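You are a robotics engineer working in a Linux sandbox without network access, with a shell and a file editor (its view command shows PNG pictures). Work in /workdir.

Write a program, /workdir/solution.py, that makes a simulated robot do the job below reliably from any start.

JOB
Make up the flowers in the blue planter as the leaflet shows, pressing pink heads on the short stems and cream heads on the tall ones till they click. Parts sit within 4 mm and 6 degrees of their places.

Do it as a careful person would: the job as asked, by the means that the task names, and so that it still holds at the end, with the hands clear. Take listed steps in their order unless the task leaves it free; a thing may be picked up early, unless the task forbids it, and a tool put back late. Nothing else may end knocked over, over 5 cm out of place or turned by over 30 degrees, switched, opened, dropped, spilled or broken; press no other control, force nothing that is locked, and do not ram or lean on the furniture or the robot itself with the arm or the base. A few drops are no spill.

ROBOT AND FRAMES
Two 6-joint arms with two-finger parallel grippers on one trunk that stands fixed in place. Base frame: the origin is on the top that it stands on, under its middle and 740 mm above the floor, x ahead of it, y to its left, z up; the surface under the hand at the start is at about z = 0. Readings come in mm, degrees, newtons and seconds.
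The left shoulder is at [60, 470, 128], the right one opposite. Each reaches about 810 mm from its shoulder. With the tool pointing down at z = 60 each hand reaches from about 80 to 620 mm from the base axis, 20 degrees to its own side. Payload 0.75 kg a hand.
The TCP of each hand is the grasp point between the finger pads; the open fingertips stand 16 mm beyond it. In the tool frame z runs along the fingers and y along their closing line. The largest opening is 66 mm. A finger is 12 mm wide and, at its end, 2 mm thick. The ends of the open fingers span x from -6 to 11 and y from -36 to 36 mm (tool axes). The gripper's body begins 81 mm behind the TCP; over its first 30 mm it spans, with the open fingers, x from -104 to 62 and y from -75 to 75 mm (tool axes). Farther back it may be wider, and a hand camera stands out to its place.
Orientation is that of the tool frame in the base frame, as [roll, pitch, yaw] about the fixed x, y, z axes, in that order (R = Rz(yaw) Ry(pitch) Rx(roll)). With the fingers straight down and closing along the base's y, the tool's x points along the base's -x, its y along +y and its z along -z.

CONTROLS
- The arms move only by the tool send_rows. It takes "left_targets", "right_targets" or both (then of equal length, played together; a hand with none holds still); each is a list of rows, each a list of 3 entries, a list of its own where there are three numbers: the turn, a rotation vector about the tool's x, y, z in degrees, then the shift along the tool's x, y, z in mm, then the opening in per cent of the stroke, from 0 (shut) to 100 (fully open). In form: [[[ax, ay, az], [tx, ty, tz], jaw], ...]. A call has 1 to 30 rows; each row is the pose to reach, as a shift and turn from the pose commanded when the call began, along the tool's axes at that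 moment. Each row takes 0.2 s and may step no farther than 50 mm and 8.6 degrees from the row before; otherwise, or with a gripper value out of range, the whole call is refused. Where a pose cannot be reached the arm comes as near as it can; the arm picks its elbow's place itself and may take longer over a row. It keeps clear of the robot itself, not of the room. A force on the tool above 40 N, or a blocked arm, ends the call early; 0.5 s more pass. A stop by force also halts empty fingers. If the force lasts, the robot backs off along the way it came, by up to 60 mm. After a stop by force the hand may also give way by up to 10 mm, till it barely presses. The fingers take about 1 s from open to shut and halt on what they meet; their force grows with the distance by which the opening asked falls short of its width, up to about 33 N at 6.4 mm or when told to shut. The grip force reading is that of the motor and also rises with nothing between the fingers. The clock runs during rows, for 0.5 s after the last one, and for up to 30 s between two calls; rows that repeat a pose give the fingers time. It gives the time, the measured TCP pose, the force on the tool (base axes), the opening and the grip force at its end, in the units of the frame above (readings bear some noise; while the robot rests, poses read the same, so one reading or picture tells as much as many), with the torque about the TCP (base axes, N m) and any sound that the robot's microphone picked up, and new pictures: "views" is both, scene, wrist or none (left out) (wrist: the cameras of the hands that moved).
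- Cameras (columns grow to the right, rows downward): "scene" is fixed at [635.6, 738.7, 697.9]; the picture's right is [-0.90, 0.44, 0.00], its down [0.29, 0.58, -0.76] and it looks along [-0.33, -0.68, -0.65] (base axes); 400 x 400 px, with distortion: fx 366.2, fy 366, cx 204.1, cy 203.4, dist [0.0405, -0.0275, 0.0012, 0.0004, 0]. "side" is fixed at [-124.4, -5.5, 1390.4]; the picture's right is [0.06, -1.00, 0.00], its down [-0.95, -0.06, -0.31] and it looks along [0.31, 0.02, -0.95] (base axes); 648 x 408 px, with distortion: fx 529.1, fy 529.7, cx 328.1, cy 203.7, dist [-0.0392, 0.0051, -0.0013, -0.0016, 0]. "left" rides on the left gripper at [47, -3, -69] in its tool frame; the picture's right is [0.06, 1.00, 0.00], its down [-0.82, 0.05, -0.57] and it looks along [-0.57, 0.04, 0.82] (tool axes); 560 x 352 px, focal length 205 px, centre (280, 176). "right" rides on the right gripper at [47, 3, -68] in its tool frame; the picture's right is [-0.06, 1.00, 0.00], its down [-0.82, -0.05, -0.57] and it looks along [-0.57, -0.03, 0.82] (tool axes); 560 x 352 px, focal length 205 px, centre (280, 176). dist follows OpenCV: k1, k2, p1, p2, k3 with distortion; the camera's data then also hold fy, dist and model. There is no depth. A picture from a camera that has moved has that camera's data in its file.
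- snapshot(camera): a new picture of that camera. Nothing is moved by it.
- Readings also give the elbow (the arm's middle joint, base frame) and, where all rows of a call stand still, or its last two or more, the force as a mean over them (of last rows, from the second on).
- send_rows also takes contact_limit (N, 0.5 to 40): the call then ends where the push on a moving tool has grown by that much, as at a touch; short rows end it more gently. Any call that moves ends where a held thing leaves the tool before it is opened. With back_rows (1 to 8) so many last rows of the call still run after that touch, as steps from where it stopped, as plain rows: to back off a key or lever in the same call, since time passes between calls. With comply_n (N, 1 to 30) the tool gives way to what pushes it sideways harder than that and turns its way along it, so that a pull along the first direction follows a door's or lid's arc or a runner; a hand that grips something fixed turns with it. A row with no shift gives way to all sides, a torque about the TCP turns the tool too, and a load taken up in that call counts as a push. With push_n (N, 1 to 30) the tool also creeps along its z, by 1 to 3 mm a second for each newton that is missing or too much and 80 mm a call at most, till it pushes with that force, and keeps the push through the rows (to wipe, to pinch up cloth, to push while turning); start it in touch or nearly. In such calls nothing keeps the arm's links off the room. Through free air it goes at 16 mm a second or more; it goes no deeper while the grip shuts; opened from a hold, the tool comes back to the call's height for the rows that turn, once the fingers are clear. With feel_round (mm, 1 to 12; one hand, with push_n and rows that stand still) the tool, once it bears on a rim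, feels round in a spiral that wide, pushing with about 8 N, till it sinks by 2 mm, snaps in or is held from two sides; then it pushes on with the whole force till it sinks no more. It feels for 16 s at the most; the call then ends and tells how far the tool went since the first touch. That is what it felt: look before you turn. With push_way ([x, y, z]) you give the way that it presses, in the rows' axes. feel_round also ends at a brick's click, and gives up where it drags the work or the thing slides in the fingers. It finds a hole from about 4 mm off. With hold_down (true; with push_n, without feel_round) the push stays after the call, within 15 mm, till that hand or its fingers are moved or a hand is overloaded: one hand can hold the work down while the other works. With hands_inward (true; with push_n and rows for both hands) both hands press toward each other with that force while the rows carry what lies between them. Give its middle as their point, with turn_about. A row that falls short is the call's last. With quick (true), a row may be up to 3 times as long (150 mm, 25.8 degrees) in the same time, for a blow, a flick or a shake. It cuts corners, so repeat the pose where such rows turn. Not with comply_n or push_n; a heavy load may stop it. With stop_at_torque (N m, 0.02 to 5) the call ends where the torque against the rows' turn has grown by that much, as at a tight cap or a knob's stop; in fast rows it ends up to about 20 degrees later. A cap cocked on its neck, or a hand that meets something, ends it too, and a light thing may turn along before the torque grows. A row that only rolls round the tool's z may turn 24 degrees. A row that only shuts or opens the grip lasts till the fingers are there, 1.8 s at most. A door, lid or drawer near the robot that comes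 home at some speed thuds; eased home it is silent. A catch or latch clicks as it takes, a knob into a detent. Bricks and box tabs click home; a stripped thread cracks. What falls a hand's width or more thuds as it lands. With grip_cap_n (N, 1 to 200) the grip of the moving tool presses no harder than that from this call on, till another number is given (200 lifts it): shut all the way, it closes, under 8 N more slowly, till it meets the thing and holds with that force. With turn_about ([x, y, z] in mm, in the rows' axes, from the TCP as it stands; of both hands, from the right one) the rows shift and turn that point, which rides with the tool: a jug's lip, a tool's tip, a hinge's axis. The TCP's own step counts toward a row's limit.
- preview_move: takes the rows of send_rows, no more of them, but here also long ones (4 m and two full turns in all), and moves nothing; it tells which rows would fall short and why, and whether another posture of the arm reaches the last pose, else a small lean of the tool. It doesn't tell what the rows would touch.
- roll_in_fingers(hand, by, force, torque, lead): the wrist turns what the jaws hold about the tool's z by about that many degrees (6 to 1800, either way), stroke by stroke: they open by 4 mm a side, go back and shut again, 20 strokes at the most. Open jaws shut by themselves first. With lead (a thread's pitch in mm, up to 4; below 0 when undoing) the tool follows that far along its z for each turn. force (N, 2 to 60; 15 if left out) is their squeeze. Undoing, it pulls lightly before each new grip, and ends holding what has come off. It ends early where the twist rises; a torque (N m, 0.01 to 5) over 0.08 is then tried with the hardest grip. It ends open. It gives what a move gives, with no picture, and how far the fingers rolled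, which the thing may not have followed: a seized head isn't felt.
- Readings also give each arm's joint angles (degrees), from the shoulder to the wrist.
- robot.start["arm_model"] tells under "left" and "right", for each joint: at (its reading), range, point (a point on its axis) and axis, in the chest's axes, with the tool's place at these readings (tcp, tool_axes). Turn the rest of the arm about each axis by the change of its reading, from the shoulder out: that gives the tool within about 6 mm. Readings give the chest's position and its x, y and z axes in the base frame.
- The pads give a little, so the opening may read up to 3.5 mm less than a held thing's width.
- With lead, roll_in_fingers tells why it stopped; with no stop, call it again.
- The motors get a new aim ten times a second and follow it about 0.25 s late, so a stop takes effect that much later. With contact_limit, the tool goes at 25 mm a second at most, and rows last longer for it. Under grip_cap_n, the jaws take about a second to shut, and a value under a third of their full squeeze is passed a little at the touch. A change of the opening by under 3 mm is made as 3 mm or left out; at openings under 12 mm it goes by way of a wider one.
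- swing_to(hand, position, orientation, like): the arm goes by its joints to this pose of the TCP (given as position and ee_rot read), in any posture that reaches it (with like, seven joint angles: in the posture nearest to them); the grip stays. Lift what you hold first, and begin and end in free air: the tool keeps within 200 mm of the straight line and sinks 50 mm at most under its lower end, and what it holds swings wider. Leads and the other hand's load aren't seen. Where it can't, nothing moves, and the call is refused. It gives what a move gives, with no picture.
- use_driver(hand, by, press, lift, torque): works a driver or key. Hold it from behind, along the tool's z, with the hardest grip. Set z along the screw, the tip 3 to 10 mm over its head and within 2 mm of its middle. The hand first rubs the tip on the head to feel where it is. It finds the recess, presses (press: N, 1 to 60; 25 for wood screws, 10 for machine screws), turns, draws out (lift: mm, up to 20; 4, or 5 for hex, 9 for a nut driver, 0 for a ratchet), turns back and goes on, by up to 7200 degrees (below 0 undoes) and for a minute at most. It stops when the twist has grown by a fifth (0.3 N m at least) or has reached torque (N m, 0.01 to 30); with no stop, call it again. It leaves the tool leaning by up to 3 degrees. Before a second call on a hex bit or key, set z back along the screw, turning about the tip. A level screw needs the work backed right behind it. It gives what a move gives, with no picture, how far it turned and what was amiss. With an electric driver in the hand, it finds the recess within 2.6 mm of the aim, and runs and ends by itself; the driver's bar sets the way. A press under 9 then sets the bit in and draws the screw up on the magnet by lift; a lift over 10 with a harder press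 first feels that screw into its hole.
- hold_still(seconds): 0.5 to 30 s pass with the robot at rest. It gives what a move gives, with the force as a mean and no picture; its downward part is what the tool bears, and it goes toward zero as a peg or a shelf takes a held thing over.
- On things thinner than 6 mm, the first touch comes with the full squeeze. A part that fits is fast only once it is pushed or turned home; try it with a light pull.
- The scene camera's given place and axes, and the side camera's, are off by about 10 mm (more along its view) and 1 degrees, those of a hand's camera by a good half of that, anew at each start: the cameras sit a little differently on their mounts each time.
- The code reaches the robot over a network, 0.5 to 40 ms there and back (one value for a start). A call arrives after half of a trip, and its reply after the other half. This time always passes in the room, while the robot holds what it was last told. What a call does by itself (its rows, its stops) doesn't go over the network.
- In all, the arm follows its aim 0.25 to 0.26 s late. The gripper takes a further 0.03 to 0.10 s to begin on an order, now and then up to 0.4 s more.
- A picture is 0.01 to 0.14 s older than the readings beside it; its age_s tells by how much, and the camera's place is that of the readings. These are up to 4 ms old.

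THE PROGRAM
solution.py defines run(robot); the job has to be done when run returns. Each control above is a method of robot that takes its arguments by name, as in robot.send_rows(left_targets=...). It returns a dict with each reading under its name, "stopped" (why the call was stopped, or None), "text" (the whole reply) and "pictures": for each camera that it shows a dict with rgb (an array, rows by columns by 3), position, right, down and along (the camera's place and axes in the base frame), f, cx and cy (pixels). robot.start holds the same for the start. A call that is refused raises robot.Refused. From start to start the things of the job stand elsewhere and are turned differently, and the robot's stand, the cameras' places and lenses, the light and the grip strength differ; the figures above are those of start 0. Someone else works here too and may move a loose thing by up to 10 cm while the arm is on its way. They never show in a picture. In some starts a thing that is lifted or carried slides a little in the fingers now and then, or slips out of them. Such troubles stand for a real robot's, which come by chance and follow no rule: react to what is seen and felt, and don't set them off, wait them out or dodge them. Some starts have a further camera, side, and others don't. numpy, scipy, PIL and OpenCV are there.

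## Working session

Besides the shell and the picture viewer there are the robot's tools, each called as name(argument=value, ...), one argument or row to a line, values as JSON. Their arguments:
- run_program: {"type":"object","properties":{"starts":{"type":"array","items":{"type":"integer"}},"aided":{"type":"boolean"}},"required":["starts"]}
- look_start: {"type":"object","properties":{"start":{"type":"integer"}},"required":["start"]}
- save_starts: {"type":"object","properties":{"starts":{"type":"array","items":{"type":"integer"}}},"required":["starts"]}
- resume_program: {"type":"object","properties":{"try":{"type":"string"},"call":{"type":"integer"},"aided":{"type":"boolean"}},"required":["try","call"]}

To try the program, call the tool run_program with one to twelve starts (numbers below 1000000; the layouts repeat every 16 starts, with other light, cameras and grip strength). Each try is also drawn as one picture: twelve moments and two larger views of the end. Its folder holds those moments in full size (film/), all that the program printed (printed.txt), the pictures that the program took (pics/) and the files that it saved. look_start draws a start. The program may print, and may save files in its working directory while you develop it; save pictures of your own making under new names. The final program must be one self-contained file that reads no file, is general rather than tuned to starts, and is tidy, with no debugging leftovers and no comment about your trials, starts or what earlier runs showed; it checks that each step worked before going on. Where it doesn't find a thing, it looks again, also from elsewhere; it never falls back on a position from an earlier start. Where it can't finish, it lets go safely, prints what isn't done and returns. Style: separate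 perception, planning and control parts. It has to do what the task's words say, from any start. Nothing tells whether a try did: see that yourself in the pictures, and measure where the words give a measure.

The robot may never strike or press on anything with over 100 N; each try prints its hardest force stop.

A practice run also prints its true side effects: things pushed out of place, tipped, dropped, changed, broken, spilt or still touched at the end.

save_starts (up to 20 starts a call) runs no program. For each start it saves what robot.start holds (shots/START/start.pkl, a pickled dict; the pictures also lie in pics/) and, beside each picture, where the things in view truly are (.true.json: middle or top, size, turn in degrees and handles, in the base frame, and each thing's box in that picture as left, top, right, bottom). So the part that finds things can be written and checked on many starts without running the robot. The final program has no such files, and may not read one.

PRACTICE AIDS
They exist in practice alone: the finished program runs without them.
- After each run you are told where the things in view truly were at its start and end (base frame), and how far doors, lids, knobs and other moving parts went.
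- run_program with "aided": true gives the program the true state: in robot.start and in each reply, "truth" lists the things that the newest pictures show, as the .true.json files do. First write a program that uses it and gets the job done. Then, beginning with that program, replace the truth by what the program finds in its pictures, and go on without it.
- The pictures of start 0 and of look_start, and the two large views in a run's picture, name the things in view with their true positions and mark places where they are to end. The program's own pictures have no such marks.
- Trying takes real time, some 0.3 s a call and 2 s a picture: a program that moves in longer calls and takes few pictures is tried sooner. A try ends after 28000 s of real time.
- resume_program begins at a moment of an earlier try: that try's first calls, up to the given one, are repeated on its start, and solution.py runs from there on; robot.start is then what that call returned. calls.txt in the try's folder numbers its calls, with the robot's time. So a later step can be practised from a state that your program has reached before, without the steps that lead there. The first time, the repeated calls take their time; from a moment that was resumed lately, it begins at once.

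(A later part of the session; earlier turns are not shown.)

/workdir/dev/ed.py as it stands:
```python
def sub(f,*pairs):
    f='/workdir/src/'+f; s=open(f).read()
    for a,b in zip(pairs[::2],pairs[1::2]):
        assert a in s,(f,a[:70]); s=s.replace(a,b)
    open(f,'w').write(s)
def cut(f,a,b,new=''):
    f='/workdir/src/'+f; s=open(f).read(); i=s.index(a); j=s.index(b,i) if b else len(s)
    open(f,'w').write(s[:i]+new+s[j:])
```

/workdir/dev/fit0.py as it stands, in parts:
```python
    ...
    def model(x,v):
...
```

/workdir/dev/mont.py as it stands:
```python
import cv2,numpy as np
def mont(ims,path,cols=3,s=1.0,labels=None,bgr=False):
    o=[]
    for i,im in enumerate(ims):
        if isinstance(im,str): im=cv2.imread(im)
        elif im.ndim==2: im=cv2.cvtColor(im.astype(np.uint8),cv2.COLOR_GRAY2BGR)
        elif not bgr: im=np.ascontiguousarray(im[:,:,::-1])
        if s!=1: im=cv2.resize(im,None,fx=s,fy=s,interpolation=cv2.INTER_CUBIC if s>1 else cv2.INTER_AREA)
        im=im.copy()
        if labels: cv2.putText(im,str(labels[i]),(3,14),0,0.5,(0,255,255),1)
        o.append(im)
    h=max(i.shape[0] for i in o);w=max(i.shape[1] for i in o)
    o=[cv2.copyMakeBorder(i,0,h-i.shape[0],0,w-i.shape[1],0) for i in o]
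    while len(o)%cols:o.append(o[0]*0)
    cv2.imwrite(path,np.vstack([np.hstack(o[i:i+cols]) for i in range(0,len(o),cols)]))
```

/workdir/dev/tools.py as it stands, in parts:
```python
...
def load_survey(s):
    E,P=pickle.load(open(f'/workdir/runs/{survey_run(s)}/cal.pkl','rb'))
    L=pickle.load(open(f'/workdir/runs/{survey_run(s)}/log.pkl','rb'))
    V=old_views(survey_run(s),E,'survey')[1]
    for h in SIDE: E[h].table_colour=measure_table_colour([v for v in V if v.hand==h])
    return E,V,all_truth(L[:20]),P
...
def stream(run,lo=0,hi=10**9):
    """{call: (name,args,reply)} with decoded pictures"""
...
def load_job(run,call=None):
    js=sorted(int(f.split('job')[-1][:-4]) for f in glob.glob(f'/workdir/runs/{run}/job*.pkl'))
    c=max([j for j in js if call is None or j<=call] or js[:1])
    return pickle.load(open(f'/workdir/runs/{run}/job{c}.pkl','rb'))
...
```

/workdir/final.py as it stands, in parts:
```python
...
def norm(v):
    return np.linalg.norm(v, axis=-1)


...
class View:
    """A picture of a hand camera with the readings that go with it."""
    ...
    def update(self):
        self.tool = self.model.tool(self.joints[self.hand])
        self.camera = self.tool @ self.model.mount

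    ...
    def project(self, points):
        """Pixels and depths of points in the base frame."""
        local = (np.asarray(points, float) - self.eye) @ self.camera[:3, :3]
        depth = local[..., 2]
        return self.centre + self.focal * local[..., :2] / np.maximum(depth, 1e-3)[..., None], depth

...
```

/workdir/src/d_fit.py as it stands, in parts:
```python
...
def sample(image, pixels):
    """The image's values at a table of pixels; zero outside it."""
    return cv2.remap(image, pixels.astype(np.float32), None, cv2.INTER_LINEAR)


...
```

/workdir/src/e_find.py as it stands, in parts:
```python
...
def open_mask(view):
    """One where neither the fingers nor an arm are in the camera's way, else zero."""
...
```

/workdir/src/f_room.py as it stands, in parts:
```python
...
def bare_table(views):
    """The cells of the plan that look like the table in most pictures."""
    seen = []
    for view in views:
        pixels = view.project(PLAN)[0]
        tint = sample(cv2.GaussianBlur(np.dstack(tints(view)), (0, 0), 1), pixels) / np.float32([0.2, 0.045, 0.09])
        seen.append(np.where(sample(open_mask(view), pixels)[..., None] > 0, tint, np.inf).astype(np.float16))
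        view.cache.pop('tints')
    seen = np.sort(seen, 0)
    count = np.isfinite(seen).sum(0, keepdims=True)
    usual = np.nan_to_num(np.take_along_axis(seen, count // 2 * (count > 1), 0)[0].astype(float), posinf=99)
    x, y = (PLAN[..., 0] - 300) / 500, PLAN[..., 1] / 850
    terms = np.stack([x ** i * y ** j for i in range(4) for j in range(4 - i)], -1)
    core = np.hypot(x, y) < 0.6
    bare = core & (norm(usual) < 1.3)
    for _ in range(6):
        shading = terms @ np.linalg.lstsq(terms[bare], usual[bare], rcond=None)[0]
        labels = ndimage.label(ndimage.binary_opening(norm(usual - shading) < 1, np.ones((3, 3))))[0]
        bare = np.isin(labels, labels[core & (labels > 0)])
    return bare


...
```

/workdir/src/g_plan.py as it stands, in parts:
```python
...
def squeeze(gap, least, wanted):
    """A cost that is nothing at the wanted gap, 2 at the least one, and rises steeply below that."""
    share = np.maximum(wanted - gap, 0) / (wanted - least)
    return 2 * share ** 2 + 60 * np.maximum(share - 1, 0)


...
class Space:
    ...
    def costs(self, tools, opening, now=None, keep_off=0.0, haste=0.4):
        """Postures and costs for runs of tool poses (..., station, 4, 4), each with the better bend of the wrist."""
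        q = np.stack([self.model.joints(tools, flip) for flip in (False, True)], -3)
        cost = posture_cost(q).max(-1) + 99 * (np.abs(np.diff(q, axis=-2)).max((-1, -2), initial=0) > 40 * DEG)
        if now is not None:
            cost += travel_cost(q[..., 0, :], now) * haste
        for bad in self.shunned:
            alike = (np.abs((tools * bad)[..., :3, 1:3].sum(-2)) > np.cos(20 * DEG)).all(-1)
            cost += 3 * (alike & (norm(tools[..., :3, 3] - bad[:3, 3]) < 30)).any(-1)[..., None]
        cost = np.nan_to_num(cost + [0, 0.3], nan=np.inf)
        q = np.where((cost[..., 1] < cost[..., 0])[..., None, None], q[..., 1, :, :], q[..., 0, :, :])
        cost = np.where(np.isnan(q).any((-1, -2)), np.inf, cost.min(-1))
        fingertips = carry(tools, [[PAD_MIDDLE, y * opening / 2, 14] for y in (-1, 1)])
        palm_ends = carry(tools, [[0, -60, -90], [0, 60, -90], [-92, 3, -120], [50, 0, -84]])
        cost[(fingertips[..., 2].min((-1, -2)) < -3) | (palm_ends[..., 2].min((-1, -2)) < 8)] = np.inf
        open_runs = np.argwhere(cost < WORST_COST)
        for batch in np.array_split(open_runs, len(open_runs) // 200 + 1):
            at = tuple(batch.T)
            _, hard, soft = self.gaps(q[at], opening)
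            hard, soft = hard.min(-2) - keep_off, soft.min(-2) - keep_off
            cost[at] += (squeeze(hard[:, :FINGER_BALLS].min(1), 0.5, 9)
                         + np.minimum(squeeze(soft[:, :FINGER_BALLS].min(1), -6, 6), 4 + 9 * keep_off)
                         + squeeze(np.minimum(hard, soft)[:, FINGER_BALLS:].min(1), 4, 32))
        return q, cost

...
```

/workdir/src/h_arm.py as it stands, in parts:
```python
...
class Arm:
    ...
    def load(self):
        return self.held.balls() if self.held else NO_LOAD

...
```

View /workdir/v/a.png

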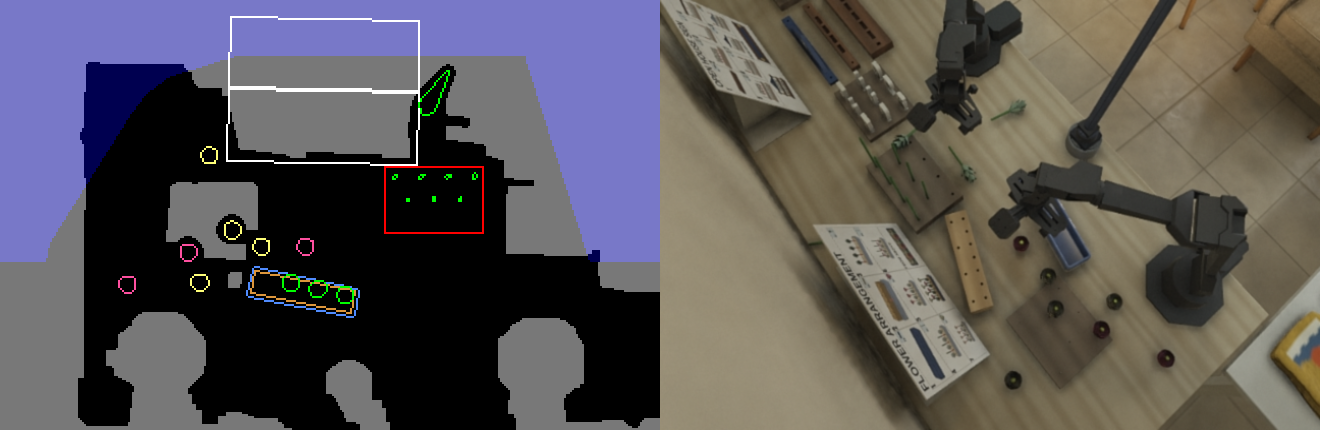

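```bash
cd /workdir/dev && sed -n 1,80p ../src/d_fit.py && sed -n 1,75p ../src/c_calib.py
```

```text
from c_calib import *
# ======================================================================================
# Perception: colours, and fitting a part's outline to pictures
# ======================================================================================


def ramp(value, low, high):
    return np.clip((value - low) / (high - low), 0, 1)


def sample(image, pixels):
    """The image's values at a table of pixels; zero outside it."""
    return cv2.remap(image, pixels.astype(np.float32), None, cv2.INTER_LINEAR)


def clear_mask(view):
    """One where the camera sees past its own fingers, else zero."""
    if 'clear' not in view.cache:
        mask = np.ones((view.height, view.width), np.uint8)
        for side in (-1, 1):
            cuts = [[[x, side * (view.openings[view.hand] / 2 + y), z] for x in (low, high) for y in (inner, outer)]
                    for z, low, high, inner, outer in np.vstack([[16.5, -3, 9, 0, 2], FINGER])]
            pixels = view.project(carry(view.tool, cuts))[0].astype(np.int32)
            for pair in zip(pixels, pixels[1:]):
                cv2.fillConvexPoly(mask, cv2.convexHull(np.vstack(pair)), 0)
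        view.cache['clear'] = cv2.erode(mask, np.ones((3, 3), np.uint8), borderValue=0).astype(np.float32)
    return view.cache['clear']


def measure_table_colour(views):
    """The median colour of the work area, which is mostly bare table, in one camera's pictures."""
    spots = np.stack(np.meshgrid(np.arange(0, 520, 13), np.arange(-520, 520, 13), 0), -1)[:, :, 0]
    seen = []
    for view in views:
        pixels = view.project(spots)[0]
        seen.append(sample(view.rgb, pixels)[sample(clear_mask(view), pixels) == 1])
    return np.maximum(np.median(np.vstack(seen), 0), 1)


def tints(view):
    """Brightness, greenness and coolness of each pixel, all relative to the table."""
    if 'tints' not in view.cache:
        smooth = cv2.GaussianBlur(view.rgb.astype(np.float32), (0, 0), 0.6)
        red, green, blue = cv2.split(np.log(smooth / view.model.table_colour.astype(np.float32) + 0.06))
        view.cache['tints'] = green, 1.45 * green - red - 0.45 * blue, blue - 0.55 * green - 0.45 * red
    return view.cache['tints']


def standing_out(light):
    """How much brighter or darker each pixel is than its wider surroundings."""
    small = np.clip(128 + 64 * light[::4, ::4], 0, 255).astype(np.uint8)
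    return light - (cv2.resize(cv2.medianBlur(small, 25), light.shape[::-1]) - np.float32(128)) / 64


COLOURS = {
    'green': lambda light, green, cool: np.clip(green / 0.4, -0.1, 1.3),
    'stalk': lambda light, green, cool: ramp(green, 0.08, 0.2) * ramp(green - 0.8 * cool, 0.14, 0.28),
    'leaf': lambda light, green, cool: ramp(green, 0.07, 0.14) * ramp(0.8 * cool - green, -0.4, -0.22),
    'yellow': lambda light, green, cool: ramp(green, 0.08, 0.2) * ramp(light, -2.4, -1.2),
    'pink': lambda light, green, cool: ramp(-green, 0.08, 0.4),
    'cream': lambda light, green, cool: ramp(np.abs(standing_out(light) + 0.05), 0.12, 0.3) * ramp(green, -0.3, -0.15),
    'pale': lambda light, green, cool: ramp(-np.abs(green), -0.25, -0.12) * ramp(light, -1.3, -0.9),
    'blue': lambda light, green, cool: ramp(cool, 0.2, 0.4) * ramp(light, -1.6, -1.2),
    'oak': lambda light, green, cool: ramp(-cool, 0.04, 0.16) * ramp(-np.abs(green), -0.2, -0.1),
    'dark': lambda light, green, cool: ramp(cv2.dilate(light, np.ones((9, 9))) - light, 0.15, 1.0),
}


def colour_map(view, colour):
    if colour not in view.cache:
        view.cache[colour] = COLOURS[colour](*tints(view))
    return view.cache[colour]


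def outline(view, frame, shape, above=-np.inf, screens=(), spacing=2.0):
    """For each coloured piece: points of its visible outline, their pixels and outward normals."""
    hulls = []
    for piece in shape:
        corners = carry(frame, piece.corners)
        pixels, depth = view.project(corners)
from b_parts import *
# ======================================================================================
# Perception: cameras and their calibration
# ======================================================================================


class View:
    """A picture of a hand camera with the readings that go with it."""

    def __init__(self, models, hand, reply):
        picture = reply['pictures'][hand]
        self.models, self.model, self.hand = models, models[hand], hand
        self.openings = {name: reply[name + '_width'] for name in SIDE}
        self.joints = {name: read_joints(reply, name) for name in SIDE}
        self.rgb = np.ascontiguousarray(picture['rgb'])
        self.focal = float(picture['f'])
        self.centre = np.array([picture['cx'], picture['cy']], float) - 0.5
        self.height, self.width = self.rgb.shape[:2]
        self.cache = {}
        self.update()

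    def update(self):
        self.tool = self.model.tool(self.joints[self.hand])
        self.camera = self.tool @ self.model.mount

    @property
    def eye(self):
        return self.camera[:3, 3]

    def project(self, points):
        """Pixels and depths of points in the base frame."""
        local = (np.asarray(points, float) - self.eye) @ self.camera[:3, :3]
        depth = local[..., 2]
        return self.centre + self.focal * local[..., :2] / np.maximum(depth, 1e-3)[..., None], depth

    def local_rays(self, pixels):
        flat = (np.asarray(pixels, float) - self.centre) / self.focal
        return np.concatenate([flat, np.ones_like(flat[..., :1])], -1)

    def rays(self, pixels):
        return unit(self.local_rays(pixels) @ self.camera[:3, :3].T)

    def on_level(self, pixels, z):
        """Where the pixels' rays meet the level z; far away if they point upward."""
        rays = self.rays(pixels)
        return self.eye + rays * ((z - self.eye[2]) / np.minimum(rays[..., 2], -1e-3))[..., None]


def meet(eyes, rays):
    """The point nearest to several rays."""
    across = np.eye(3) - rays[..., :, None] * rays[..., None, :]
    return np.linalg.solve(across.sum(-3) + 1e-9 * np.eye(3), (across @ eyes[..., None]).sum(-3))[..., 0]


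def features(view):
    if 'features' not in view.cache:
        grey = cv2.cvtColor(view.rgb, cv2.COLOR_RGB2GRAY)
        sift = cv2.SIFT_create(nfeatures=900, contrastThreshold=0.012, enable_precise_upscale=True)
        points, words = sift.detectAndCompute(grey, None)
        if words is None:
            points, words = [], np.zeros((0, 128), np.float32)
        pixels = np.array([p.pt for p in points]).reshape(-1, 2)
        view.cache['features'] = pixels, np.sqrt(words / np.maximum(words.sum(1, keepdims=True), 1))
    return view.cache['features']


def match(a, b):
    """Index pairs of features that are each other's clear best match."""
    (pixels_a, words_a), (pixels_b, words_b) = features(a), features(b)
    if min(len(words_a), len(words_b)) < 3:
        return np.zeros((0, 2), int)
    alike = words_a @ words_b.T
    best = alike.argmax(1)
    apart = 1 - np.partition(alike, -2, axis=1)[:, -2:]
    good = (apart[:, 1] < 0.62 * apart[:, 0]) & (alike.argmax(0)[best] == np.arange(len(best)))
```

```bash
cd /workdir/dev && cat > t47.py <<'E'
"""median mosaic with bare-table outline"""
from tools import *
def run_survey(run):
    job=load_job(run,0); S=stream(run,0,int(min(int(f.split('job')[-1][:-4]) for f in glob.glob(f'/workdir/runs/{run}/job*.pkl')))); E=job.rig.link.models; V=[]; rep={}
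    for c in sorted(S):
        rep.update(S[c][2])
        if S[c][0]=='snapshot': V.append(View(E,S[c][1]['camera'],rep))
    return job,V
if __name__=='__main__':
  ims=[]
  for a in sys.argv[1:]:
    V=run_survey(a)[1] if '_' in a else load_survey(int(a))[1]
    seen=[]
    for v in V:
        px=v.project(PLAN)[0]; im=sample((v.rgb/v.model.table_colour).astype(np.float32),px); im[sample(open_mask(v),px)==0]=np.nan; seen.append(im)
    import warnings; warnings.simplefilter('ignore')
    m=np.nan_to_num(np.nanmedian(seen,0)); im=np.clip(m*150,0,255).astype(np.uint8)
    b=bare_table(V); cov=ndimage.binary_opening(~b,np.ones((7,7)))
    im=cv2.resize(im[::-1,::-1][0:215,15:365],None,fx=2,fy=2,interpolation=cv2.INTER_LINEAR); c=cv2.resize(cov[::-1,::-1][0:215,15:365].astype(np.uint8),None,fx=2,fy=2,interpolation=0)
    cv2.drawContours(im,cv2.findContours(c,cv2.RETR_LIST,cv2.CHAIN_APPROX_NONE)[0],-1,(255,0,0),1); ims.append(im)
  mont(ims,'/workdir/v/a.png',2,1,sys.argv[1:])
E
python t47.py 030_start17 1 4 13
```

```text
(no output)
```

View /workdir/v/a.png

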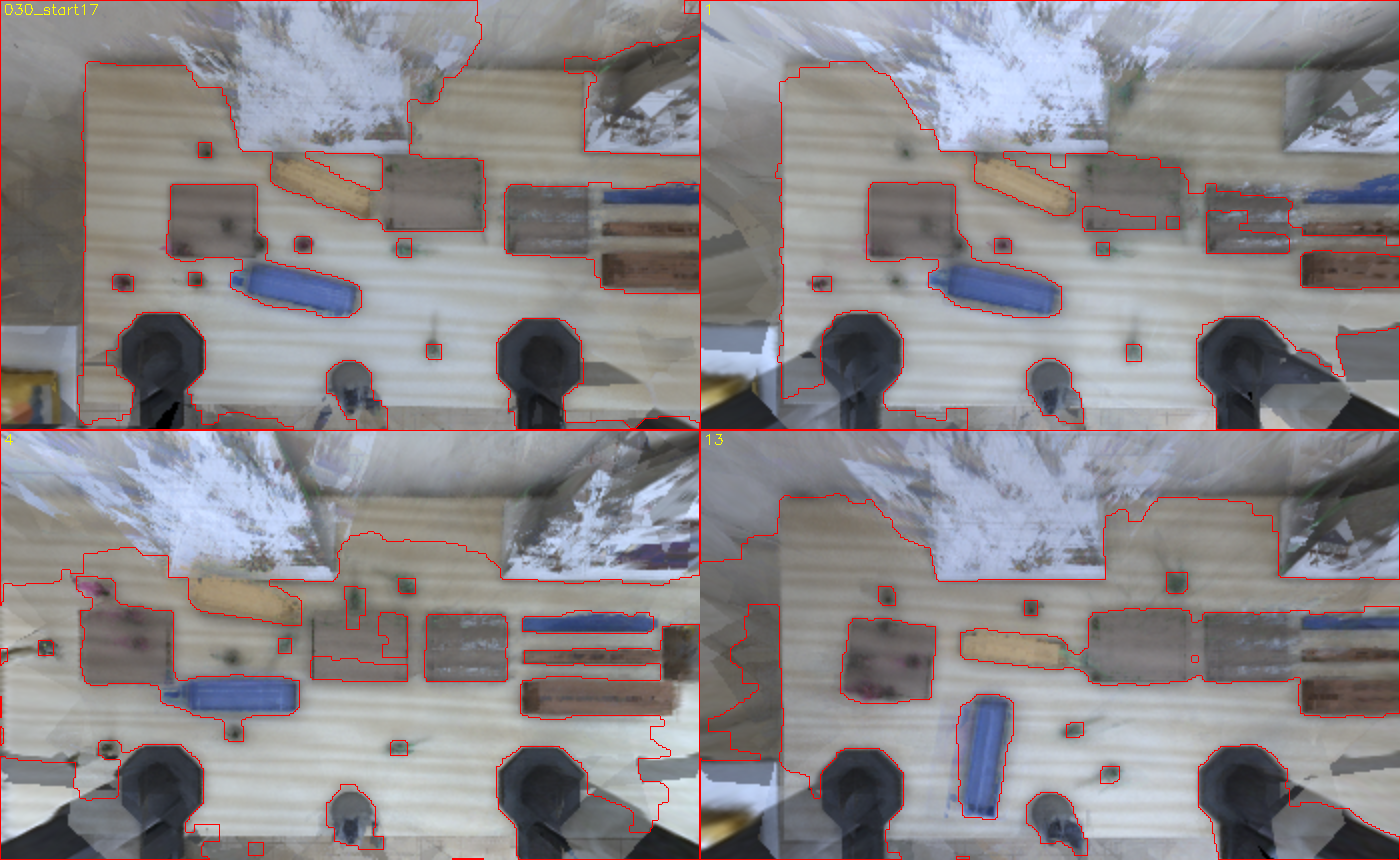

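```bash
cd /workdir/dev && cp -r ../src ../bak/src_0600 && python - <<'E'
from ed import *
sub('f_room.py','''        labels = ndimage.label(ndimage.binary_opening(norm(usual - shading) < 1, np.ones((3, 3))))[0]
        bare = np.isin(labels, labels[core & (labels > 0)])
    return bare
''','''        labels = ndimage.label(ndimage.binary_opening(norm(usual - shading) < 1, np.ones((3, 3))))[0]
        bare = np.isin(labels, labels[core & (labels > 0)])
    return bare | ndimage.binary_opening(labels > 0, np.ones((12, 12)))
''')
s=open('t47.py').read().replace("mont(ims,'/workdir/v/a.png',2,1,sys.argv[1:])","mont([cv2.resize(i,None,fx=.6,fy=.6,interpolation=cv2.INTER_AREA) for i in ims],'/workdir/v/a.png',4,1,sys.argv[1:])").replace("(255,0,0),1)","(255,0,0),2)")
open('t47.py','w').write(s)
E
time python t47.py 030_start17 030_start19 030_start20 030_start22 030_start23 030_start28 1 2 3 4 5 8 10 13 14 15
```

```text
real	0m28.569s
user	0m29.234s
sys	0m1.860s
```

View /workdir/v/a.png

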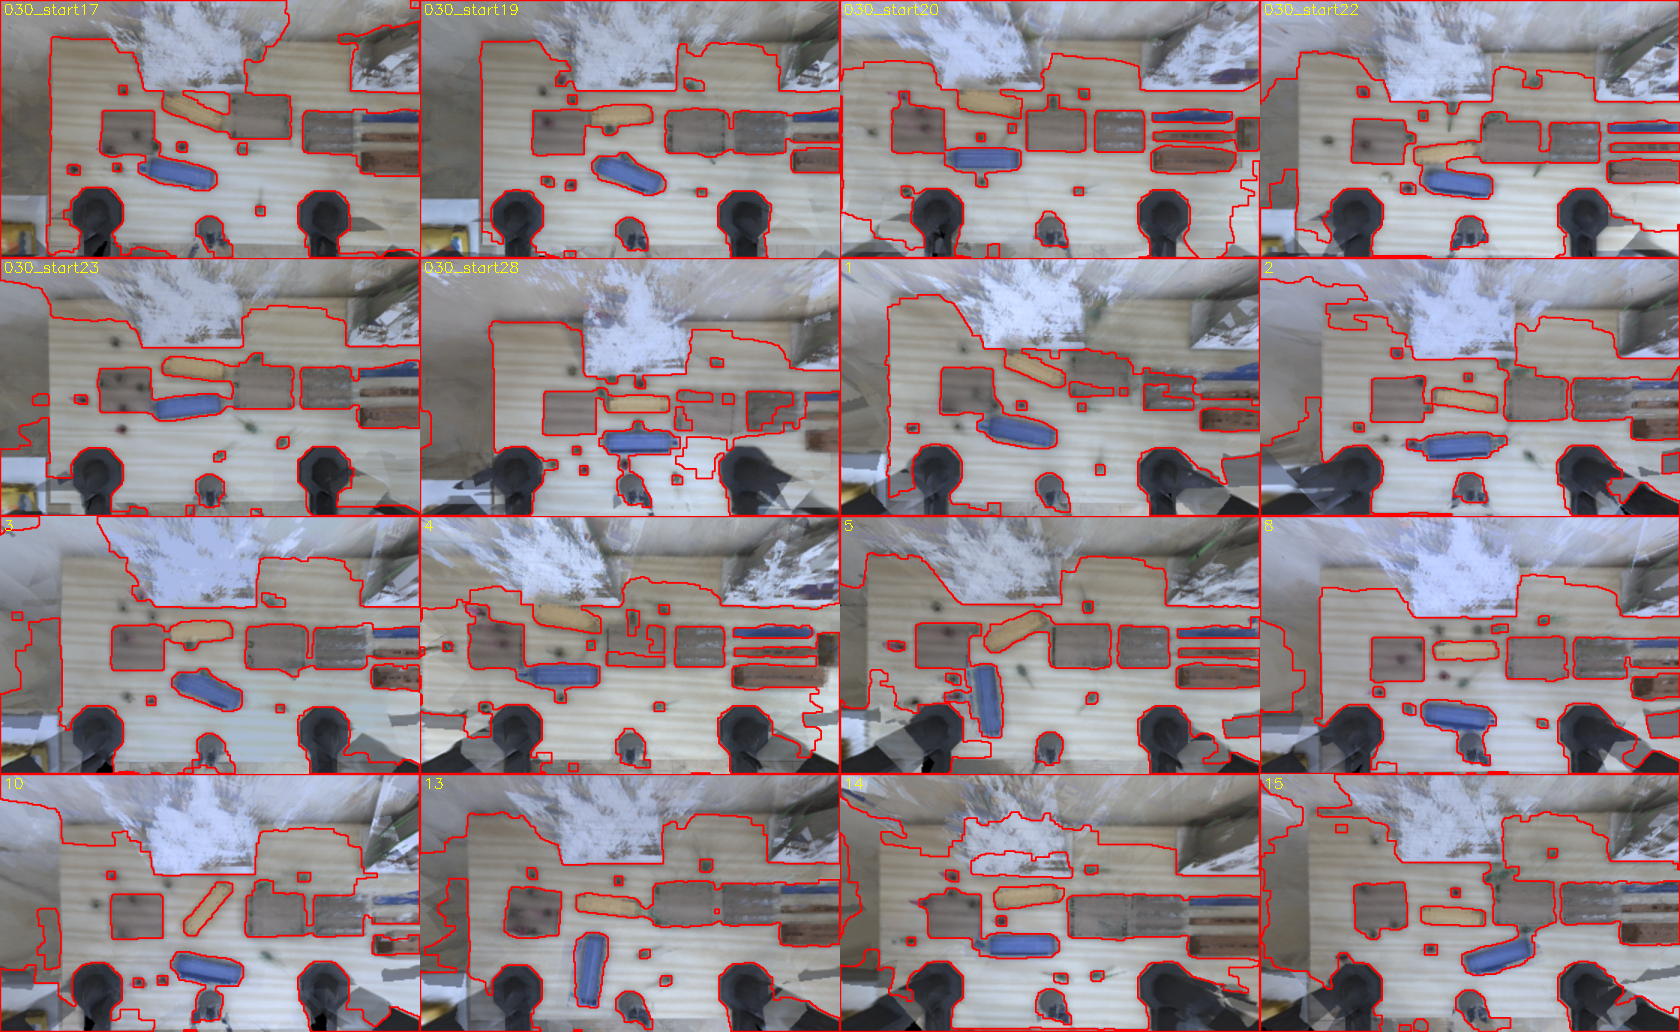

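```bash
cd /workdir/dev && python - <<'E'
from ed import *
sub('f_room.py','return bare | ndimage.binary_opening(labels > 0, np.ones((12, 12)))','return bare')
sub('g_plan.py','''            hard, soft = hard.min(-2) - keep_off, soft.min(-2) - keep_off
            cost[at] += (squeeze(hard[:, :FINGER_BALLS].min(1), 0.5, 9)
                         + np.minimum(squeeze(soft[:, :FINGER_BALLS].min(1), -6, 6), 4 + 9 * keep_off)
                         + squeeze(np.minimum(hard, soft)[:, FINGER_BALLS:].min(1), 4, 32))
''','''            hard, soft = (np.minimum.reduceat(gap.min(-2), [0, FINGER_BALLS], -1) - keep_off for gap in (hard, soft))
            # The clutter may be no more than a shadow, so it never rules a grip out.
            cluttered = np.minimum(squeeze(soft, [-6, 4], [6, 32]), [4, 14] - [0, 0.3] * soft + 9 * keep_off)
            cost[at] += np.maximum(squeeze(hard, [0.5, 4], [9, 32]), cluttered).sum(-1)
''',
'''    share = np.maximum(wanted - gap, 0) / (wanted - least)''','''    share = np.maximum(wanted - gap, 0) / np.subtract(wanted, least)''')
E
python t45.py 030_start17 335 730 -214 40; grep -n "HELD_WIDTH" ../src/*.py
```

```text
sprig [ 774.22 -241.89    4.09] [-0.83  0.51  0.24] top [ 673.43 -179.56   33.08]
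unknown from x 815.0
sheet [638.55  73.33 128.27] [237.08 179.52   2.92] [ 0.87 -0.02 -0.5 ]
sheet [816.65  69.55 128.27] [237.08 179.52   2.92] [-0.87  0.02 -0.5 ]
rack [ 454.48 -205.66    0.  ] [ 0.01 -1.    0.  ]
    right 27.9 a 65 s 49.0 post 1.7 z [ 0.67  0.51 -0.54] [15. 55. 58. 61. 20. 23.] ['fing 0.9 table st2 soft -27.1', 'palm -0.5 table st2 soft -19.3', 'arm -3.0 tall stem st3 soft 42.0']
    right 28.7 a 75 s 54.0 post 1.9 z [ 0.5   0.59 -0.63] [  14.   60.   45.   46.   39. -145.] ['fing 2.6 table st2 soft -19.9', 'palm 14.2 table st2 soft -20.8', 'arm 11.5 tall stem st2 soft 42.0']
    right 29.1 a 75 s 54.0 post 2.2 z [ 0.5   0.59 -0.63] [13. 61. 43. 46. 40. 36.] ['fing 2.6 table st2 soft -23.1', 'palm 13.8 table st2 soft -21.2', 'arm 15.2 tall stem st2 soft 42.0']
    right 29.5 a 75 s 48.0 post 2.3 z [ 0.5   0.59 -0.63] [  13.   61.   42.   46.   40. -144.] ['fing 1.1 table st2 soft -21.3', 'palm 12.7 table st2 soft -22.3', 'arm 14.5 tall stem st2 soft 42.0']
    right 29.9 a 75 s 48.0 post 2.6 z [ 0.5   0.59 -0.63] [13. 63. 40. 45. 41. 37.] ['fing 1.1 table st2 soft -22.3', 'palm 12.4 table st2 soft -22.6', 'arm 18.5 tall stem st2 soft 42.0']
    right 35.2 a 85 s 53.0 post 4.3 z [ 0.43  0.75 -0.5 ] [  10.   65.   39.   63.   47. -157.] ['fing 1.6 table st2 soft -28.8', 'palm -3.4 table st2 soft -34.5', 'arm 36.6 unk st0 soft 42.0']
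../src/g_plan.py:10:HELD_WIDTH = {'block': (53, 62), 'sprig': (2, 9), 'stem': (2, 9), 'head': (35, 46)}
../src/g_plan.py:230:    balls = np.vstack([finger_balls(OPENING[family(kind)][0]), finger_balls(HELD_WIDTH[family(kind)][0])] + [PALM])
../src/g_plan.py:266:                                                    PICK_WAY, OPENING[kind][fine], shut=HELD_WIDTH[kind][0])
../src/g_plan.py:276:                             HELD_WIDTH[family(thing.kind)][0])[0]
../src/i_rig.py:35:            least, most = HELD_WIDTH[family(arm.held.kind)]
../src/j_skills.py:92:        least, most = HELD_WIDTH[family(thing.kind)]
```

```bash
cd /workdir/dev && python - <<'E'
from ed import *
sub('g_plan.py','''            cluttered = np.minimum(squeeze(soft, [-6, 4], [6, 32]), [4, 14] - [0, 0.3] * soft + 9 * keep_off)
            cost[at] += np.maximum(squeeze(hard, [0.5, 4], [9, 32]), cluttered).sum(-1)
''','''            most = np.maximum([4, 12] - soft * [0, 0.25], 0) + 9 * keep_off
            cost[at] += (squeeze(hard, [0.5, 4], [9, 32]) + np.minimum(squeeze(soft, [-6, 4], [6, 32]), most)).sum(-1)
''')
sub('g_plan.py',"""HELD_WIDTH = {'block': (53, 62), 'sprig': (2, 9), 'stem': (2, 9), 'head': (35, 46)}""","""HELD_WIDTH = {'block': (53, 62), 'sprig': (0.6, 9), 'stem': (0.6, 9), 'head': (35, 46)}""")
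E
python t45.py 030_start17 335 730 -214 40; grep -h "closed" ../runs/02[6-9]*/out.txt ../runs/030*/out.txt | awk '$3<10{print $3}' | sort -n | uniq -c | tr '\n' ';'; grep -n -B12 -A5 "is not in the fingers" ../runs/030_start28/out.txt | cut -c1-150 | head -50
```

```text
sprig [ 774.22 -241.89    4.09] [-0.83  0.51  0.24] top [ 673.43 -179.56   33.08]
unknown from x 815.0
sheet [638.55  73.33 128.27] [237.08 179.52   2.92] [ 0.87 -0.02 -0.5 ]
sheet [816.65  69.55 128.27] [237.08 179.52   2.92] [-0.87  0.02 -0.5 ]
rack [ 454.48 -205.66    0.  ] [ 0.01 -1.    0.  ]
    right 27.9 a 75 s 54.0 post 1.9 z [ 0.5   0.59 -0.63] [  14.   60.   45.   46.   39. -145.] ['fing 2.6 table st2 soft -19.9', 'palm 14.2 table st2 soft -20.8', 'arm 11.5 tall stem st2 soft 42.0']
    right 28.0 a 75 s 54.0 post 2.2 z [ 0.5   0.59 -0.63] [13. 61. 43. 46. 40. 36.] ['fing 2.6 table st2 soft -23.1', 'palm 13.8 table st2 soft -21.2', 'arm 15.2 tall stem st2 soft 42.0']
    right 29.0 a 75 s 48.0 post 2.3 z [ 0.5   0.59 -0.63] [  13.   61.   42.   46.   40. -144.] ['fing 1.1 table st2 soft -21.3', 'palm 12.7 table st2 soft -22.3', 'arm 14.5 tall stem st2 soft 42.0']
    right 29.5 a 75 s 48.0 post 2.6 z [ 0.5   0.59 -0.63] [13. 63. 40. 45. 41. 37.] ['fing 1.1 table st2 soft -22.3', 'palm 12.4 table st2 soft -22.6', 'arm 18.5 tall stem st2 soft 42.0']
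    right 40.1 a 75 s 40.0 post 2.9 z [ 0.5   0.59 -0.63] [  13.   64.   38.   45.   42. -142.] ['fing -0.8 table st2 soft -23.2', 'palm 10.8 table st2 soft -24.2', 'arm 18.8 tall stem st3 soft 42.0']
    right 41.5 a 75 s 40.0 post 4.2 z [ 0.5   0.59 -0.63] [12. 65. 35. 44. 43. 38.] ['fing -0.8 table st2 soft -24.0', 'palm 10.5 table st2 soft -24.5', 'arm 22.7 tall stem st3 soft 42.0']
      1 2.2;      1 2.6;      3 2.7;      1 2.8;      2 2.9;      1 3;      1 3.2;      1 3.3;      3 3.4;      2 3.5;     17 3.6;      5 3.7;     10 3.8;     11 3.9;      4 4;      1 4.2;      1 5;      3 5.1;      1 5.2;     17 5.3;     12 5.4;     12 5.5;     16 5.6;     11 5.7;107-181 confirm sprig 1 110 [-4.9 -8.   0.3] [ 3.7 -2.6  0. ]
108-184 confirm sprig 1 152 [-0.83  0.78  0.09] [1.6 1.9 0. ]
109-186 confirm sprig 1 86 [-0.8  0.9  1.1] [0.7 1.2 0. ]
110-187       creep [ 2.2 -1.1 -9.3] [-1.4  0.6  1. ]
111-188       creep [ 1.2 -1.  -6.8] [-0.6 -0.3  1.4]
112-189       creep [ 1.  -1.1 -3.6] [-0.8 -0.2  1.5]
113-190       creep [ 0.2 -1.2 -1.1] [-0.5  0.   1.6]
114-191       creep [-0.  -1.3  2. ] [-1.5  1.7  1.2]
115-192 closed 2.2 32.6 [47.8 -0.  15.4] [-0.95  0.   -0.32]
116-193 HOLD sprig left 0.8  
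117-193 move left [[-27 8 103 1 48 -137] [-100 4 130 97 60 -128]]
118-195    off [ 0.07 -0.13 -0.18 -0.32 -0.08  0.16]
119:195 SETBACK the sprig is not in the fingers
120-196    ! send_rows {'heard': 'thud, thud, thud, thud'}
121-196 move left [[-77 -10 128 66 70 -95] [15 -30 100 0 90 0]]
122-197    ! send_rows {'heard': 'thud, thud, thud'}
123-197    off [-0.23 -0.13  0.68  0.04 -0.14  0.16]
124-198 move left [[-42 -15 127 -49 70 -42]]
```

```bash
cd /workdir/dev && python - <<'E'
from tools import *
for s in range(16):
    d=pickle.load(open(f'/workdir/shots/{s}/start.pkl','rb')); print(d['left_width'],d['right_width'],end='; ')
print()
for run in ['030_start28','030_start17']:
    w=[]
    with open(f'/workdir/runs/{run}/log.pkl','rb') as f:
        while True:
            try: c,n,k,d=pickle.load(f)
            except EOFError: break
            for h in SIDE:
                if h+'_width' in d and d[h+'_width']<3: w.append((c,h[0],d[h+'_width']))
    print(run,w[:40])
E
sed -n 28,128p ../runs/030_start17/out.txt | cut -c1-150
```

```text
66.0 66.0; 66.1 66.1; 66.0 66.0; 66.0 66.0; 66.0 66.0; 66.0 66.0; 66.0 66.0; 65.9 65.9; 66.0 66.0; 65.9 65.9; 66.0 66.0; 66.0 66.0; 66.0 66.0; 66.1 66.1; 66.1 66.1; 66.0 66.0; 
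030_start28 [(91, 'l', 2.9), (92, 'l', 2.9), (93, 'l', 2.9), (94, 'l', 2.9), (95, 'l', 2.9), (96, 'l', 2.9), (97, 'l', 2.9), (98, 'l', 2.9), (99, 'l', 2.9), (100, 'l', 2.9), (101, 'l', 2.9), (102, 'l', 2.9), (103, 'l', 2.9), (104, 'l', 2.9), (105, 'l', 2.9), (106, 'l', 2.9), (192, 'l', 2.2), (193, 'l', 2.2), (194, 'l', 2.0), (195, 'l', 2.0)]
030_start17 [(302, 'l', 2.6), (303, 'l', 2.6), (304, 'l', 2.6), (305, 'l', 2.6), (306, 'l', 2.6), (307, 'l', 2.6), (308, 'l', 2.6), (309, 'l', 2.6), (310, 'l', 2.6), (311, 'l', 2.6), (313, 'l', 2.6), (314, 'l', 2.6), (315, 'l', 2.3), (317, 'l', 2.3), (318, 'l', 2.3), (319, 'l', 2.3), (320, 'l', 2.3), (321, 'l', 2.3), (322, 'l', 2.3), (323, 'l', 2.3), (324, 'l', 2.3), (325, 'l', 2.3), (326, 'l', 2.3), (327, 'l', 2.3), (328, 'l', 2.3), (329, 'l', 2.3), (330, 'l', 2.3), (331, 'l', 2.3), (332, 'l', 2.3)]
98    off [ 0.06 -0.47  0.39  0.18 -0.19 -0.17]
98 viewpoint right [-180.  -49.  169.]
99 gauge [0.96 192 0.99] [0.85 27 0.96]
99    goal [228.1 121.7  41.9] change [ 0.06  0.72 -0.19] sd 0.93 tilt [-0.61 -0.43]
101       creep [ 0.4 -1.8 -5.5] [-1.7  1.3 -3. ]
102       creep [ 0.5 -2.3 -3.7] [-1.   0.7 -2.7]
103       creep [ 1.  -2.4 -2.1] [-1.1  2.5 -2.5]
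104       creep [ 0.9 -1.6  0.6] [-1.2  1.6 -2.7]
104       creep [ 0.9 -1.6 -9.9] [-1.2  1.6 -2.7]
105       creep [ 0.8 -1.6 -8.2] [-1.6  3.7 -3.5]
106       creep [ 0.1  0.2 -8.6] [-2.   3.6 -4.4]
107       creep [-0.3  0.8 -8.6] [-1.7  2.8 -2.7]
108       creep [-0.4  1.9 -8. ] [-1.2  2.5 -0.8]
109       creep [-0.6  2.3 -7.8] [-1.3 -0.1 -1.1]
110       creep [-0.4  2.  -7.3] [ 1.4 -1.9  7.3]
111       creep [-0.3  2.2 -7.1] [ 1.7 -2.2  7.3]
112       creep [-0.2  2.3 -7. ] [ 2.5 -3.5  6.5]
113       creep [-0.1  1.8 -7. ] [ 1.8 -6.4  6. ]
114       creep [ 0.7  0.9 -6.8] [ 2.3 -7.8  6.1]
115       creep [ 0.7  1.  -6.8] [ 1.3 -7.5  4.8]
116       creep [ 0.7  1.  -6.8] [ 0.1 -4.1  8.9]
117       creep [ 0.7  1.1 -6.8] [ 1.  -7.1  8. ]
118       creep [ 0.6  1.2 -6.7] [-0.7 -7.6  8.9]
119       creep [ 0.6  1.3 -6.8] [-0.8 -7.5  8.7]
120       creep [ 0.7  1.2 -6.8] [-0.9 -8.5 10.4]
121       creep [ 0.8  1.4 -6.8] [-2.2 -7.  12.5]
122       creep [ 0.8  1.5 -6.7] [-2.6 -7.5 13.7]
122 feeling at 1.25 [0.8 1.5 1.3]
124       creep [-3.8 -6.2  0. ] [ 0.6 -3.1  1.3]
125    ! send_rows {'stopped': 'stopped in row 3 (left hand): it sank and bears again, or is held from two sides; the commanded pose is now the measur
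127       creep [  0.    0.  -21.8] [ 1.4 -3.7  5. ]
128       creep [  0.    0.  -21.7] [-0.9  2.7 13.2]
129       creep [ -0.    0.4 -21.7] [-3.   7.3 20.4]
129 depth 15.31
130 SETBACK the block did not go into its place
130 HOLD block left 4.7  
130 move right [[44 -1 76 -18 115 34] [-15 -30 100 0 90 0]]
131    off [-0.3   0.6  -0.29  0.74  0.1  -0.66]
131 move left [[-57 -1 111 -12 60 -131]]
132    off [-0.02  0.32  0.08  0.06 -0.02 -0.29]
132 move right [[42 28 95 89 62 114]]
133    off [-0.1  -0.24 -0.84 -0.53  0.51  0.43]
133 viewpoint right [ 151. -149.  139.]
134 gauge [0.64 183 0.96] [0.93 52 0.93]
134    goal [227.8 118.1  39.9] change [-0.6 -3.2 -3.3] sd 3.84 tilt [-1.  -8.1]
136 move right [[62 -8 96 36 56 75] [85 3 116 -34 26 54]]
138    off [-0.  -1.   0.1  0.8 -0.1 -1.1]
138 viewpoint right [-116. -202.   99.]
139 gauge [0.66 182 0.69] [0.96 29 0.93]
139    goal [229.1 117.   40.7] change [ 1.2 -1.2  0.8] sd 1.16 tilt [-0.4  2.3]
141       creep [ 0.7 -1.8 -5.8] [-1.3  2.2 -2.5]
142       creep [ 0.8 -2.3 -3.8] [-0.3  2.1 -2.2]
143       creep [ 0.7 -2.1 -1.2] [-1.3  2.6 -2.6]
144       creep [ 0.85 -0.88  0.77] [-1.3  3.1 -2.7]
144       creep [ 0.9 -0.9 -9.7] [-1.3  3.1 -2.7]
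145       creep [ 0.9 -0.7 -9.3] [-1.5  2.7 -2.4]
146       creep [ 0.7 -0.3 -7.8] [-1.2  2.9 -2.5]
147       creep [ 0.5  0.1 -7.5] [-2.2  3.3 -1.4]
148       creep [ 0.4  1.2 -7.8] [-3.1  4.7  3.6]
148 feeling at 0.24 [0.4 1.2 0.2]
150       creep [ 0.5 -1.7  0.9] [-0.5 -0.7 -3.4]
151    ! send_rows {'stopped': 'stopped in row 3 (left hand): it sank and bears again, or is held from two sides; the commanded pose is now the measur
153       creep [  0.    0.  -18.8] [ 1.4 -1.1  1.4]
154       creep [  0.1   0.1 -18.8] [-1.   5.9 13.9]
154 depth 18.25
155 SETBACK the block did not go into its place
155 HOLD block left 7.4  
155 move right [[86 0 113 -28 32 46] [-15 -30 100 0 90 0]]
156    off [-1.4  0.8 -0.6  1.5  0.1 -1.2]
156 move left [[-65 -10 99 -11 90 -90] [-70 20 84 11 96 31]]
158    off [ 0.01 -0.02  0.27 -0.11 -0.11 -0.2 ]
158 move right [[42 28 94 88 62 114]]
159    off [ 0.2 -1.1 -0.4 -0.1  0.2  0.2]
159 viewpoint right [ 148. -149.  145.]
160 gauge [0.57 159 0.59] [0.97 36 0.99]
160    goal [229.7 124.7  45.3] change [0.9 2.7 2.1] sd 3.77 tilt [0.8 1.4]
162 move right [[35 4 107 54 70 80] [70 -11 121 -1 58 66] [89 -6 123 -35 30 57]]
164    off [ 0.  -1.3 -0.   0.9  0.3 -0.9]
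164 viewpoint right [-140. -243.  120.]
165 gauge [0.93 160 1] [1 17 0.99]
165    goal [226.4 127.8  42.6] change [-3.4  3.2 -2.7] sd 1.18 tilt [1.3 1.5]
167       creep [ 0.8 -3.7 -4.3] [ 1.  -1.  -1.8]
168       creep [ 1.3 -5.1 -1.1] [-1.6  5.1 -4.1]
169       creep [ 0.4 -2.6 -0.2] [-1.8  5.4 -4.4]
169       creep [  0.4  -2.6 -10.7] [-1.8  5.4 -4.4]
170       creep [ -0.   -0.2 -10.1] [-1.5  6.1 -4.1]
171       creep [ 0.4  0.2 -9.8] [-1.1  3.9 -2.9]
172       creep [ 0.   0.8 -9.5] [ 0.1  2.9 -0.5]
173       creep [-0.5  1.1 -8.5] [0.  0.2 0.4]
174       creep [-0.2  0.6 -7.3] [ 0.9 -0.1  0.9]
175       creep [-0.2  0.7 -6.6] [0.8 0.6 0. ]
176       creep [-0.4  0.2 -5.9] [0.8 2.5 0. ]
177       creep [-0.4  0.  -5.6] [-0.5  1.6  3.7]
178       creep [-0.6 -0.  -5.3] [-0.5  0.4  8.1]
178 feeling at 2.72 [-0.6 -0.   2.7]
180       creep [3.  0.6 0.4] [ 0.6 -1.2 -3.2]
181    ! send_rows {'stopped': 'stopped in row 3 (left hand): it sank and bears again, or is held from two sides; the commanded pose is now the measur
183       creep [-0.  -0.  -3.4] [ 0.2  0.3 -0.4]
184       creep [ 0.   0.  -3.3] [ 0.2 -0.3  7.3]
185       creep [-0.1  0.  -3.2] [-1.3 -0.2 15.7]
185 depth 33.81
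```

```bash
cd /workdir/runs && for d in 02[6-9]* 030*; do [ -f $d/out.txt ] && echo "$d $(awk '/STEP sprig/{exit} /feeling|depth|SETBACK/{printf "%s %s %s| ", $2,$3,$4}' $d/out.txt)"; done; cat ../dev/t42.py | head -30
```

```text
026_start0 
027_start0 block depth 33.49| 
028_start0 block depth 33.78| 
028_start3 SETBACK the sprig| block depth 34.18| 
028_start6 block depth 25.38| feeling at 2.3| block depth 33.35| 
028_start9 block depth 32.41| 
029_start12 SETBACK the sprig| depth 32.5 | 
029_start2 depth 32.74 | 
030_start17 feeling at 1.25| depth 15.31 | SETBACK the block| feeling at 0.24| depth 18.25 | SETBACK the block| feeling at 2.72| depth 33.81 | 
030_start19 depth 33.83 | 
030_start20 depth 18.04 | SETBACK the block| depth 17.44 | SETBACK the block| depth 18.73 | SETBACK the block| depth 33.94 | 
030_start22 depth 33.35 | 
030_start23 feeling at 2.73| depth 35.09 | 
030_start28 depth 32.55 | 
"""lateral control error at the peg's tip, against the outcome"""
import sys,glob,re,numpy as np
rows=[]
for d in sorted(sum([glob.glob(f'/workdir/runs/{r}*') for r in sys.argv[1:]],[])):
    L=open(d+'/out.txt').read().split('\n'); cre=[]; on=False
    for k,l in enumerate(L):
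        w=l.split()
        if len(w)<2: continue
        if w[1]=='gauge': cre=[]; on=True
        if w[1]=='HOLD': hand=w[-1] if w[-1] in('left','right') else w[4] if len(w)>4 else ''
        if w[1]=='creep': cre.append([float(x) for x in re.findall(r'-?\d+\.?\d*',l)[1:]])
        if w[1]=='press' and on and cre:
            on=False; c=np.array(cre); ok=None
            for m in L[k:k+40]:
                if 'snap' in m: ok=True; break
                if 'SETBACK' in m or ' gauge ' in m: ok=False; break
            near=c[(c[:,2]>-4.6)&(c[:,2]<-1.5)]
            if not len(near): near=c[-1:]
            f0=c[0,5]; free=near[near[:,5]<f0+2.5]
            e=(free if len(free) else near)[-1]
            rows.append((ok,np.hypot(*e[:2]),len(c)))
            if not ok: print(d[-12:],w[0],ok,hand,' '.join(f'({a:.1f},{b:.1f},{z+2.5:.1f}|{fz:.0f})' for a,b,z,_,_,fz in c[-9:]))
for ok in(True,False): print(ok,len([r for r in rows if r[0]==ok]),np.sort([r[1] for r in rows if r[0]==ok]).round(1).tolist())
```

```bash
cd /workdir/dev && python t42.py 030 | cut -c1-260
```

```text
/030_start17 653 False left (0.5,0.4,-3.1|2) (0.1,-0.1,-1.8|1) (-0.3,-0.6,-0.4|2) (-0.4,-0.7,-0.1|2) (-0.6,0.3,0.1|4) (-0.7,0.6,0.0|4) (-0.7,0.8,0.1|5) (-0.3,1.4,0.0|9)
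/030_start17 736 False left (-0.4,0.4,-4.5|2) (-0.3,0.2,-3.7|2) (-0.2,0.1,-2.9|2) (-0.5,0.9,-2.8|3) (-0.4,0.3,-1.6|1) (0.4,0.1,-0.5|5) (-0.1,1.0,-0.1|8) (-0.1,1.1,-0.1|9) (-0.3,1.5,-0.1|12)
/030_start17 1120 False left (0.1,-0.2,-3.1|2) (0.1,0.1,-1.6|2) (-0.1,0.3,-1.3|2) (-0.1,0.4,-0.1|1) (-0.8,1.1,0.0|8)
/030_start20 631 False left (-0.9,0.4,-4.7|2) (-0.6,-0.0,-3.7|2) (0.1,-0.5,-2.0|1) (-0.2,-0.2,-1.2|2) (-0.5,0.2,-0.5|10)
/030_start20 712 False left (1.7,-2.1,-3.3|-1) (1.8,-1.7,-1.7|-2) (0.3,-0.0,-1.5|-2) (-0.4,0.8,-1.0|-1) (-0.9,1.2,-1.2|0) (-1.2,1.5,-1.4|2) (-1.1,1.4,-1.2|2) (-1.2,1.5,-0.6|2) (-1.4,1.6,-0.2|8)
/030_start22 561 False left (0.8,-0.8,-5.0|-1) (0.7,-0.7,-5.0|1) (0.8,0.3,-4.7|1) (0.1,0.7,-3.7|1) (-0.7,0.6,-3.5|-0) (-1.0,1.6,-3.4|2) (-0.8,0.6,-1.0|2) (-0.7,0.4,-0.6|3) (-1.2,0.9,-0.5|8)
/030_start22 1117 False right (0.2,0.4,-3.7|-1) (0.2,0.1,-2.0|0) (0.1,-0.9,-2.2|1) (0.0,-1.1,-0.4|3) (-0.8,-2.6,-0.3|9)
/030_start23 494 False left (0.2,0.3,-4.9|1) (-0.3,-0.1,-3.7|2) (-0.5,0.1,-3.5|2) (-0.3,-0.2,-1.8|2) (-0.4,0.1,-1.6|2) (-0.9,0.0,-0.4|6) (-1.6,0.9,-0.2|9) (-1.5,0.9,-0.1|12)
/030_start23 523 False left (-0.4,-0.4,-4.8|2) (-0.4,-0.4,-2.9|3) (-0.3,-0.7,-1.4|2) (-0.6,-0.2,-1.3|2) (-0.5,-0.3,-1.0|2) (-0.3,0.2,-0.1|4) (-0.6,1.5,-0.2|8) (-0.5,2.0,-0.1|12)
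/030_start28 745 False right (0.7,0.3,-3.9|-1) (0.5,0.1,-2.9|-1) (-0.5,-0.4,-3.3|1) (-0.7,-0.9,-3.0|2) (-0.8,-1.1,-2.8|2) (-0.9,-1.4,-2.6|2) (-0.6,-1.2,-1.6|4) (-0.8,-2.2,-1.8|6) (-0.5,-1.9,-1.7|9)
/030_start28 779 False right (1.0,0.3,-3.2|1) (0.6,-0.1,-2.2|1) (0.6,-0.5,-1.8|2) (-0.6,-0.6,-1.2|5) (-1.0,-0.5,-1.2|4) (-1.1,-0.5,-1.1|6) (-1.3,-0.7,-1.0|7) (-1.0,-0.9,-1.0|8) (-1.2,-0.8,-1.0|9)
/030_start28 869 False right (1.4,2.4,-4.7|-2) (0.2,1.7,-3.6|-1) (-0.1,0.5,-3.7|-1) (-0.2,0.2,-3.2|-1) (-0.5,-0.6,-2.1|-1) (-0.6,-0.8,-2.2|-0) (-1.0,-1.7,-2.1|1) (-1.1,-2.0,-1.2|2) (-1.0,-2.1,-0.8|7)
/030_start28 900 False right (-0.4,0.3,-3.6|2) (-0.5,-0.2,-3.1|3) (-0.4,-0.0,-2.4|2) (-0.3,0.2,-1.0|2) (-1.1,-0.7,-0.4|5) (-1.2,-0.8,-0.3|6) (-0.8,-1.3,-0.2|8) (-0.8,-1.5,-0.1|10) (-0.4,-1.6,-0.1|12)
/030_start28 941 False right (0.2,-0.0,-3.5|2) (0.1,0.2,-1.9|2) (0.2,0.1,-1.8|2) (-0.1,-0.7,-1.0|2) (-0.1,-0.6,-0.8|2) (-0.0,-1.7,-0.1|8) (0.0,-2.1,0.0|10) (0.1,-1.8,0.1|12) (0.5,-0.4,0.1|12)
True 42 [0.2, 0.2, 0.2, 0.2, 0.2, 0.2, 0.3, 0.3, 0.3, 0.3, 0.3, 0.3, 0.3, 0.3, 0.4, 0.4, 0.4, 0.5, 0.5, 0.5, 0.6, 0.6, 0.7, 0.7, 0.7, 0.7, 0.7, 0.7, 0.7, 0.7, 0.7, 0.7, 0.8, 0.8, 0.9, 0.9, 0.9, 1.0, 1.1, 1.2, 1.3, 1.9]
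False 14 [0.2, 0.3, 0.4, 0.4, 0.4, 0.4, 0.6, 0.6, 0.9, 1.1, 1.5, 1.9, 2.0, 2.3]
```

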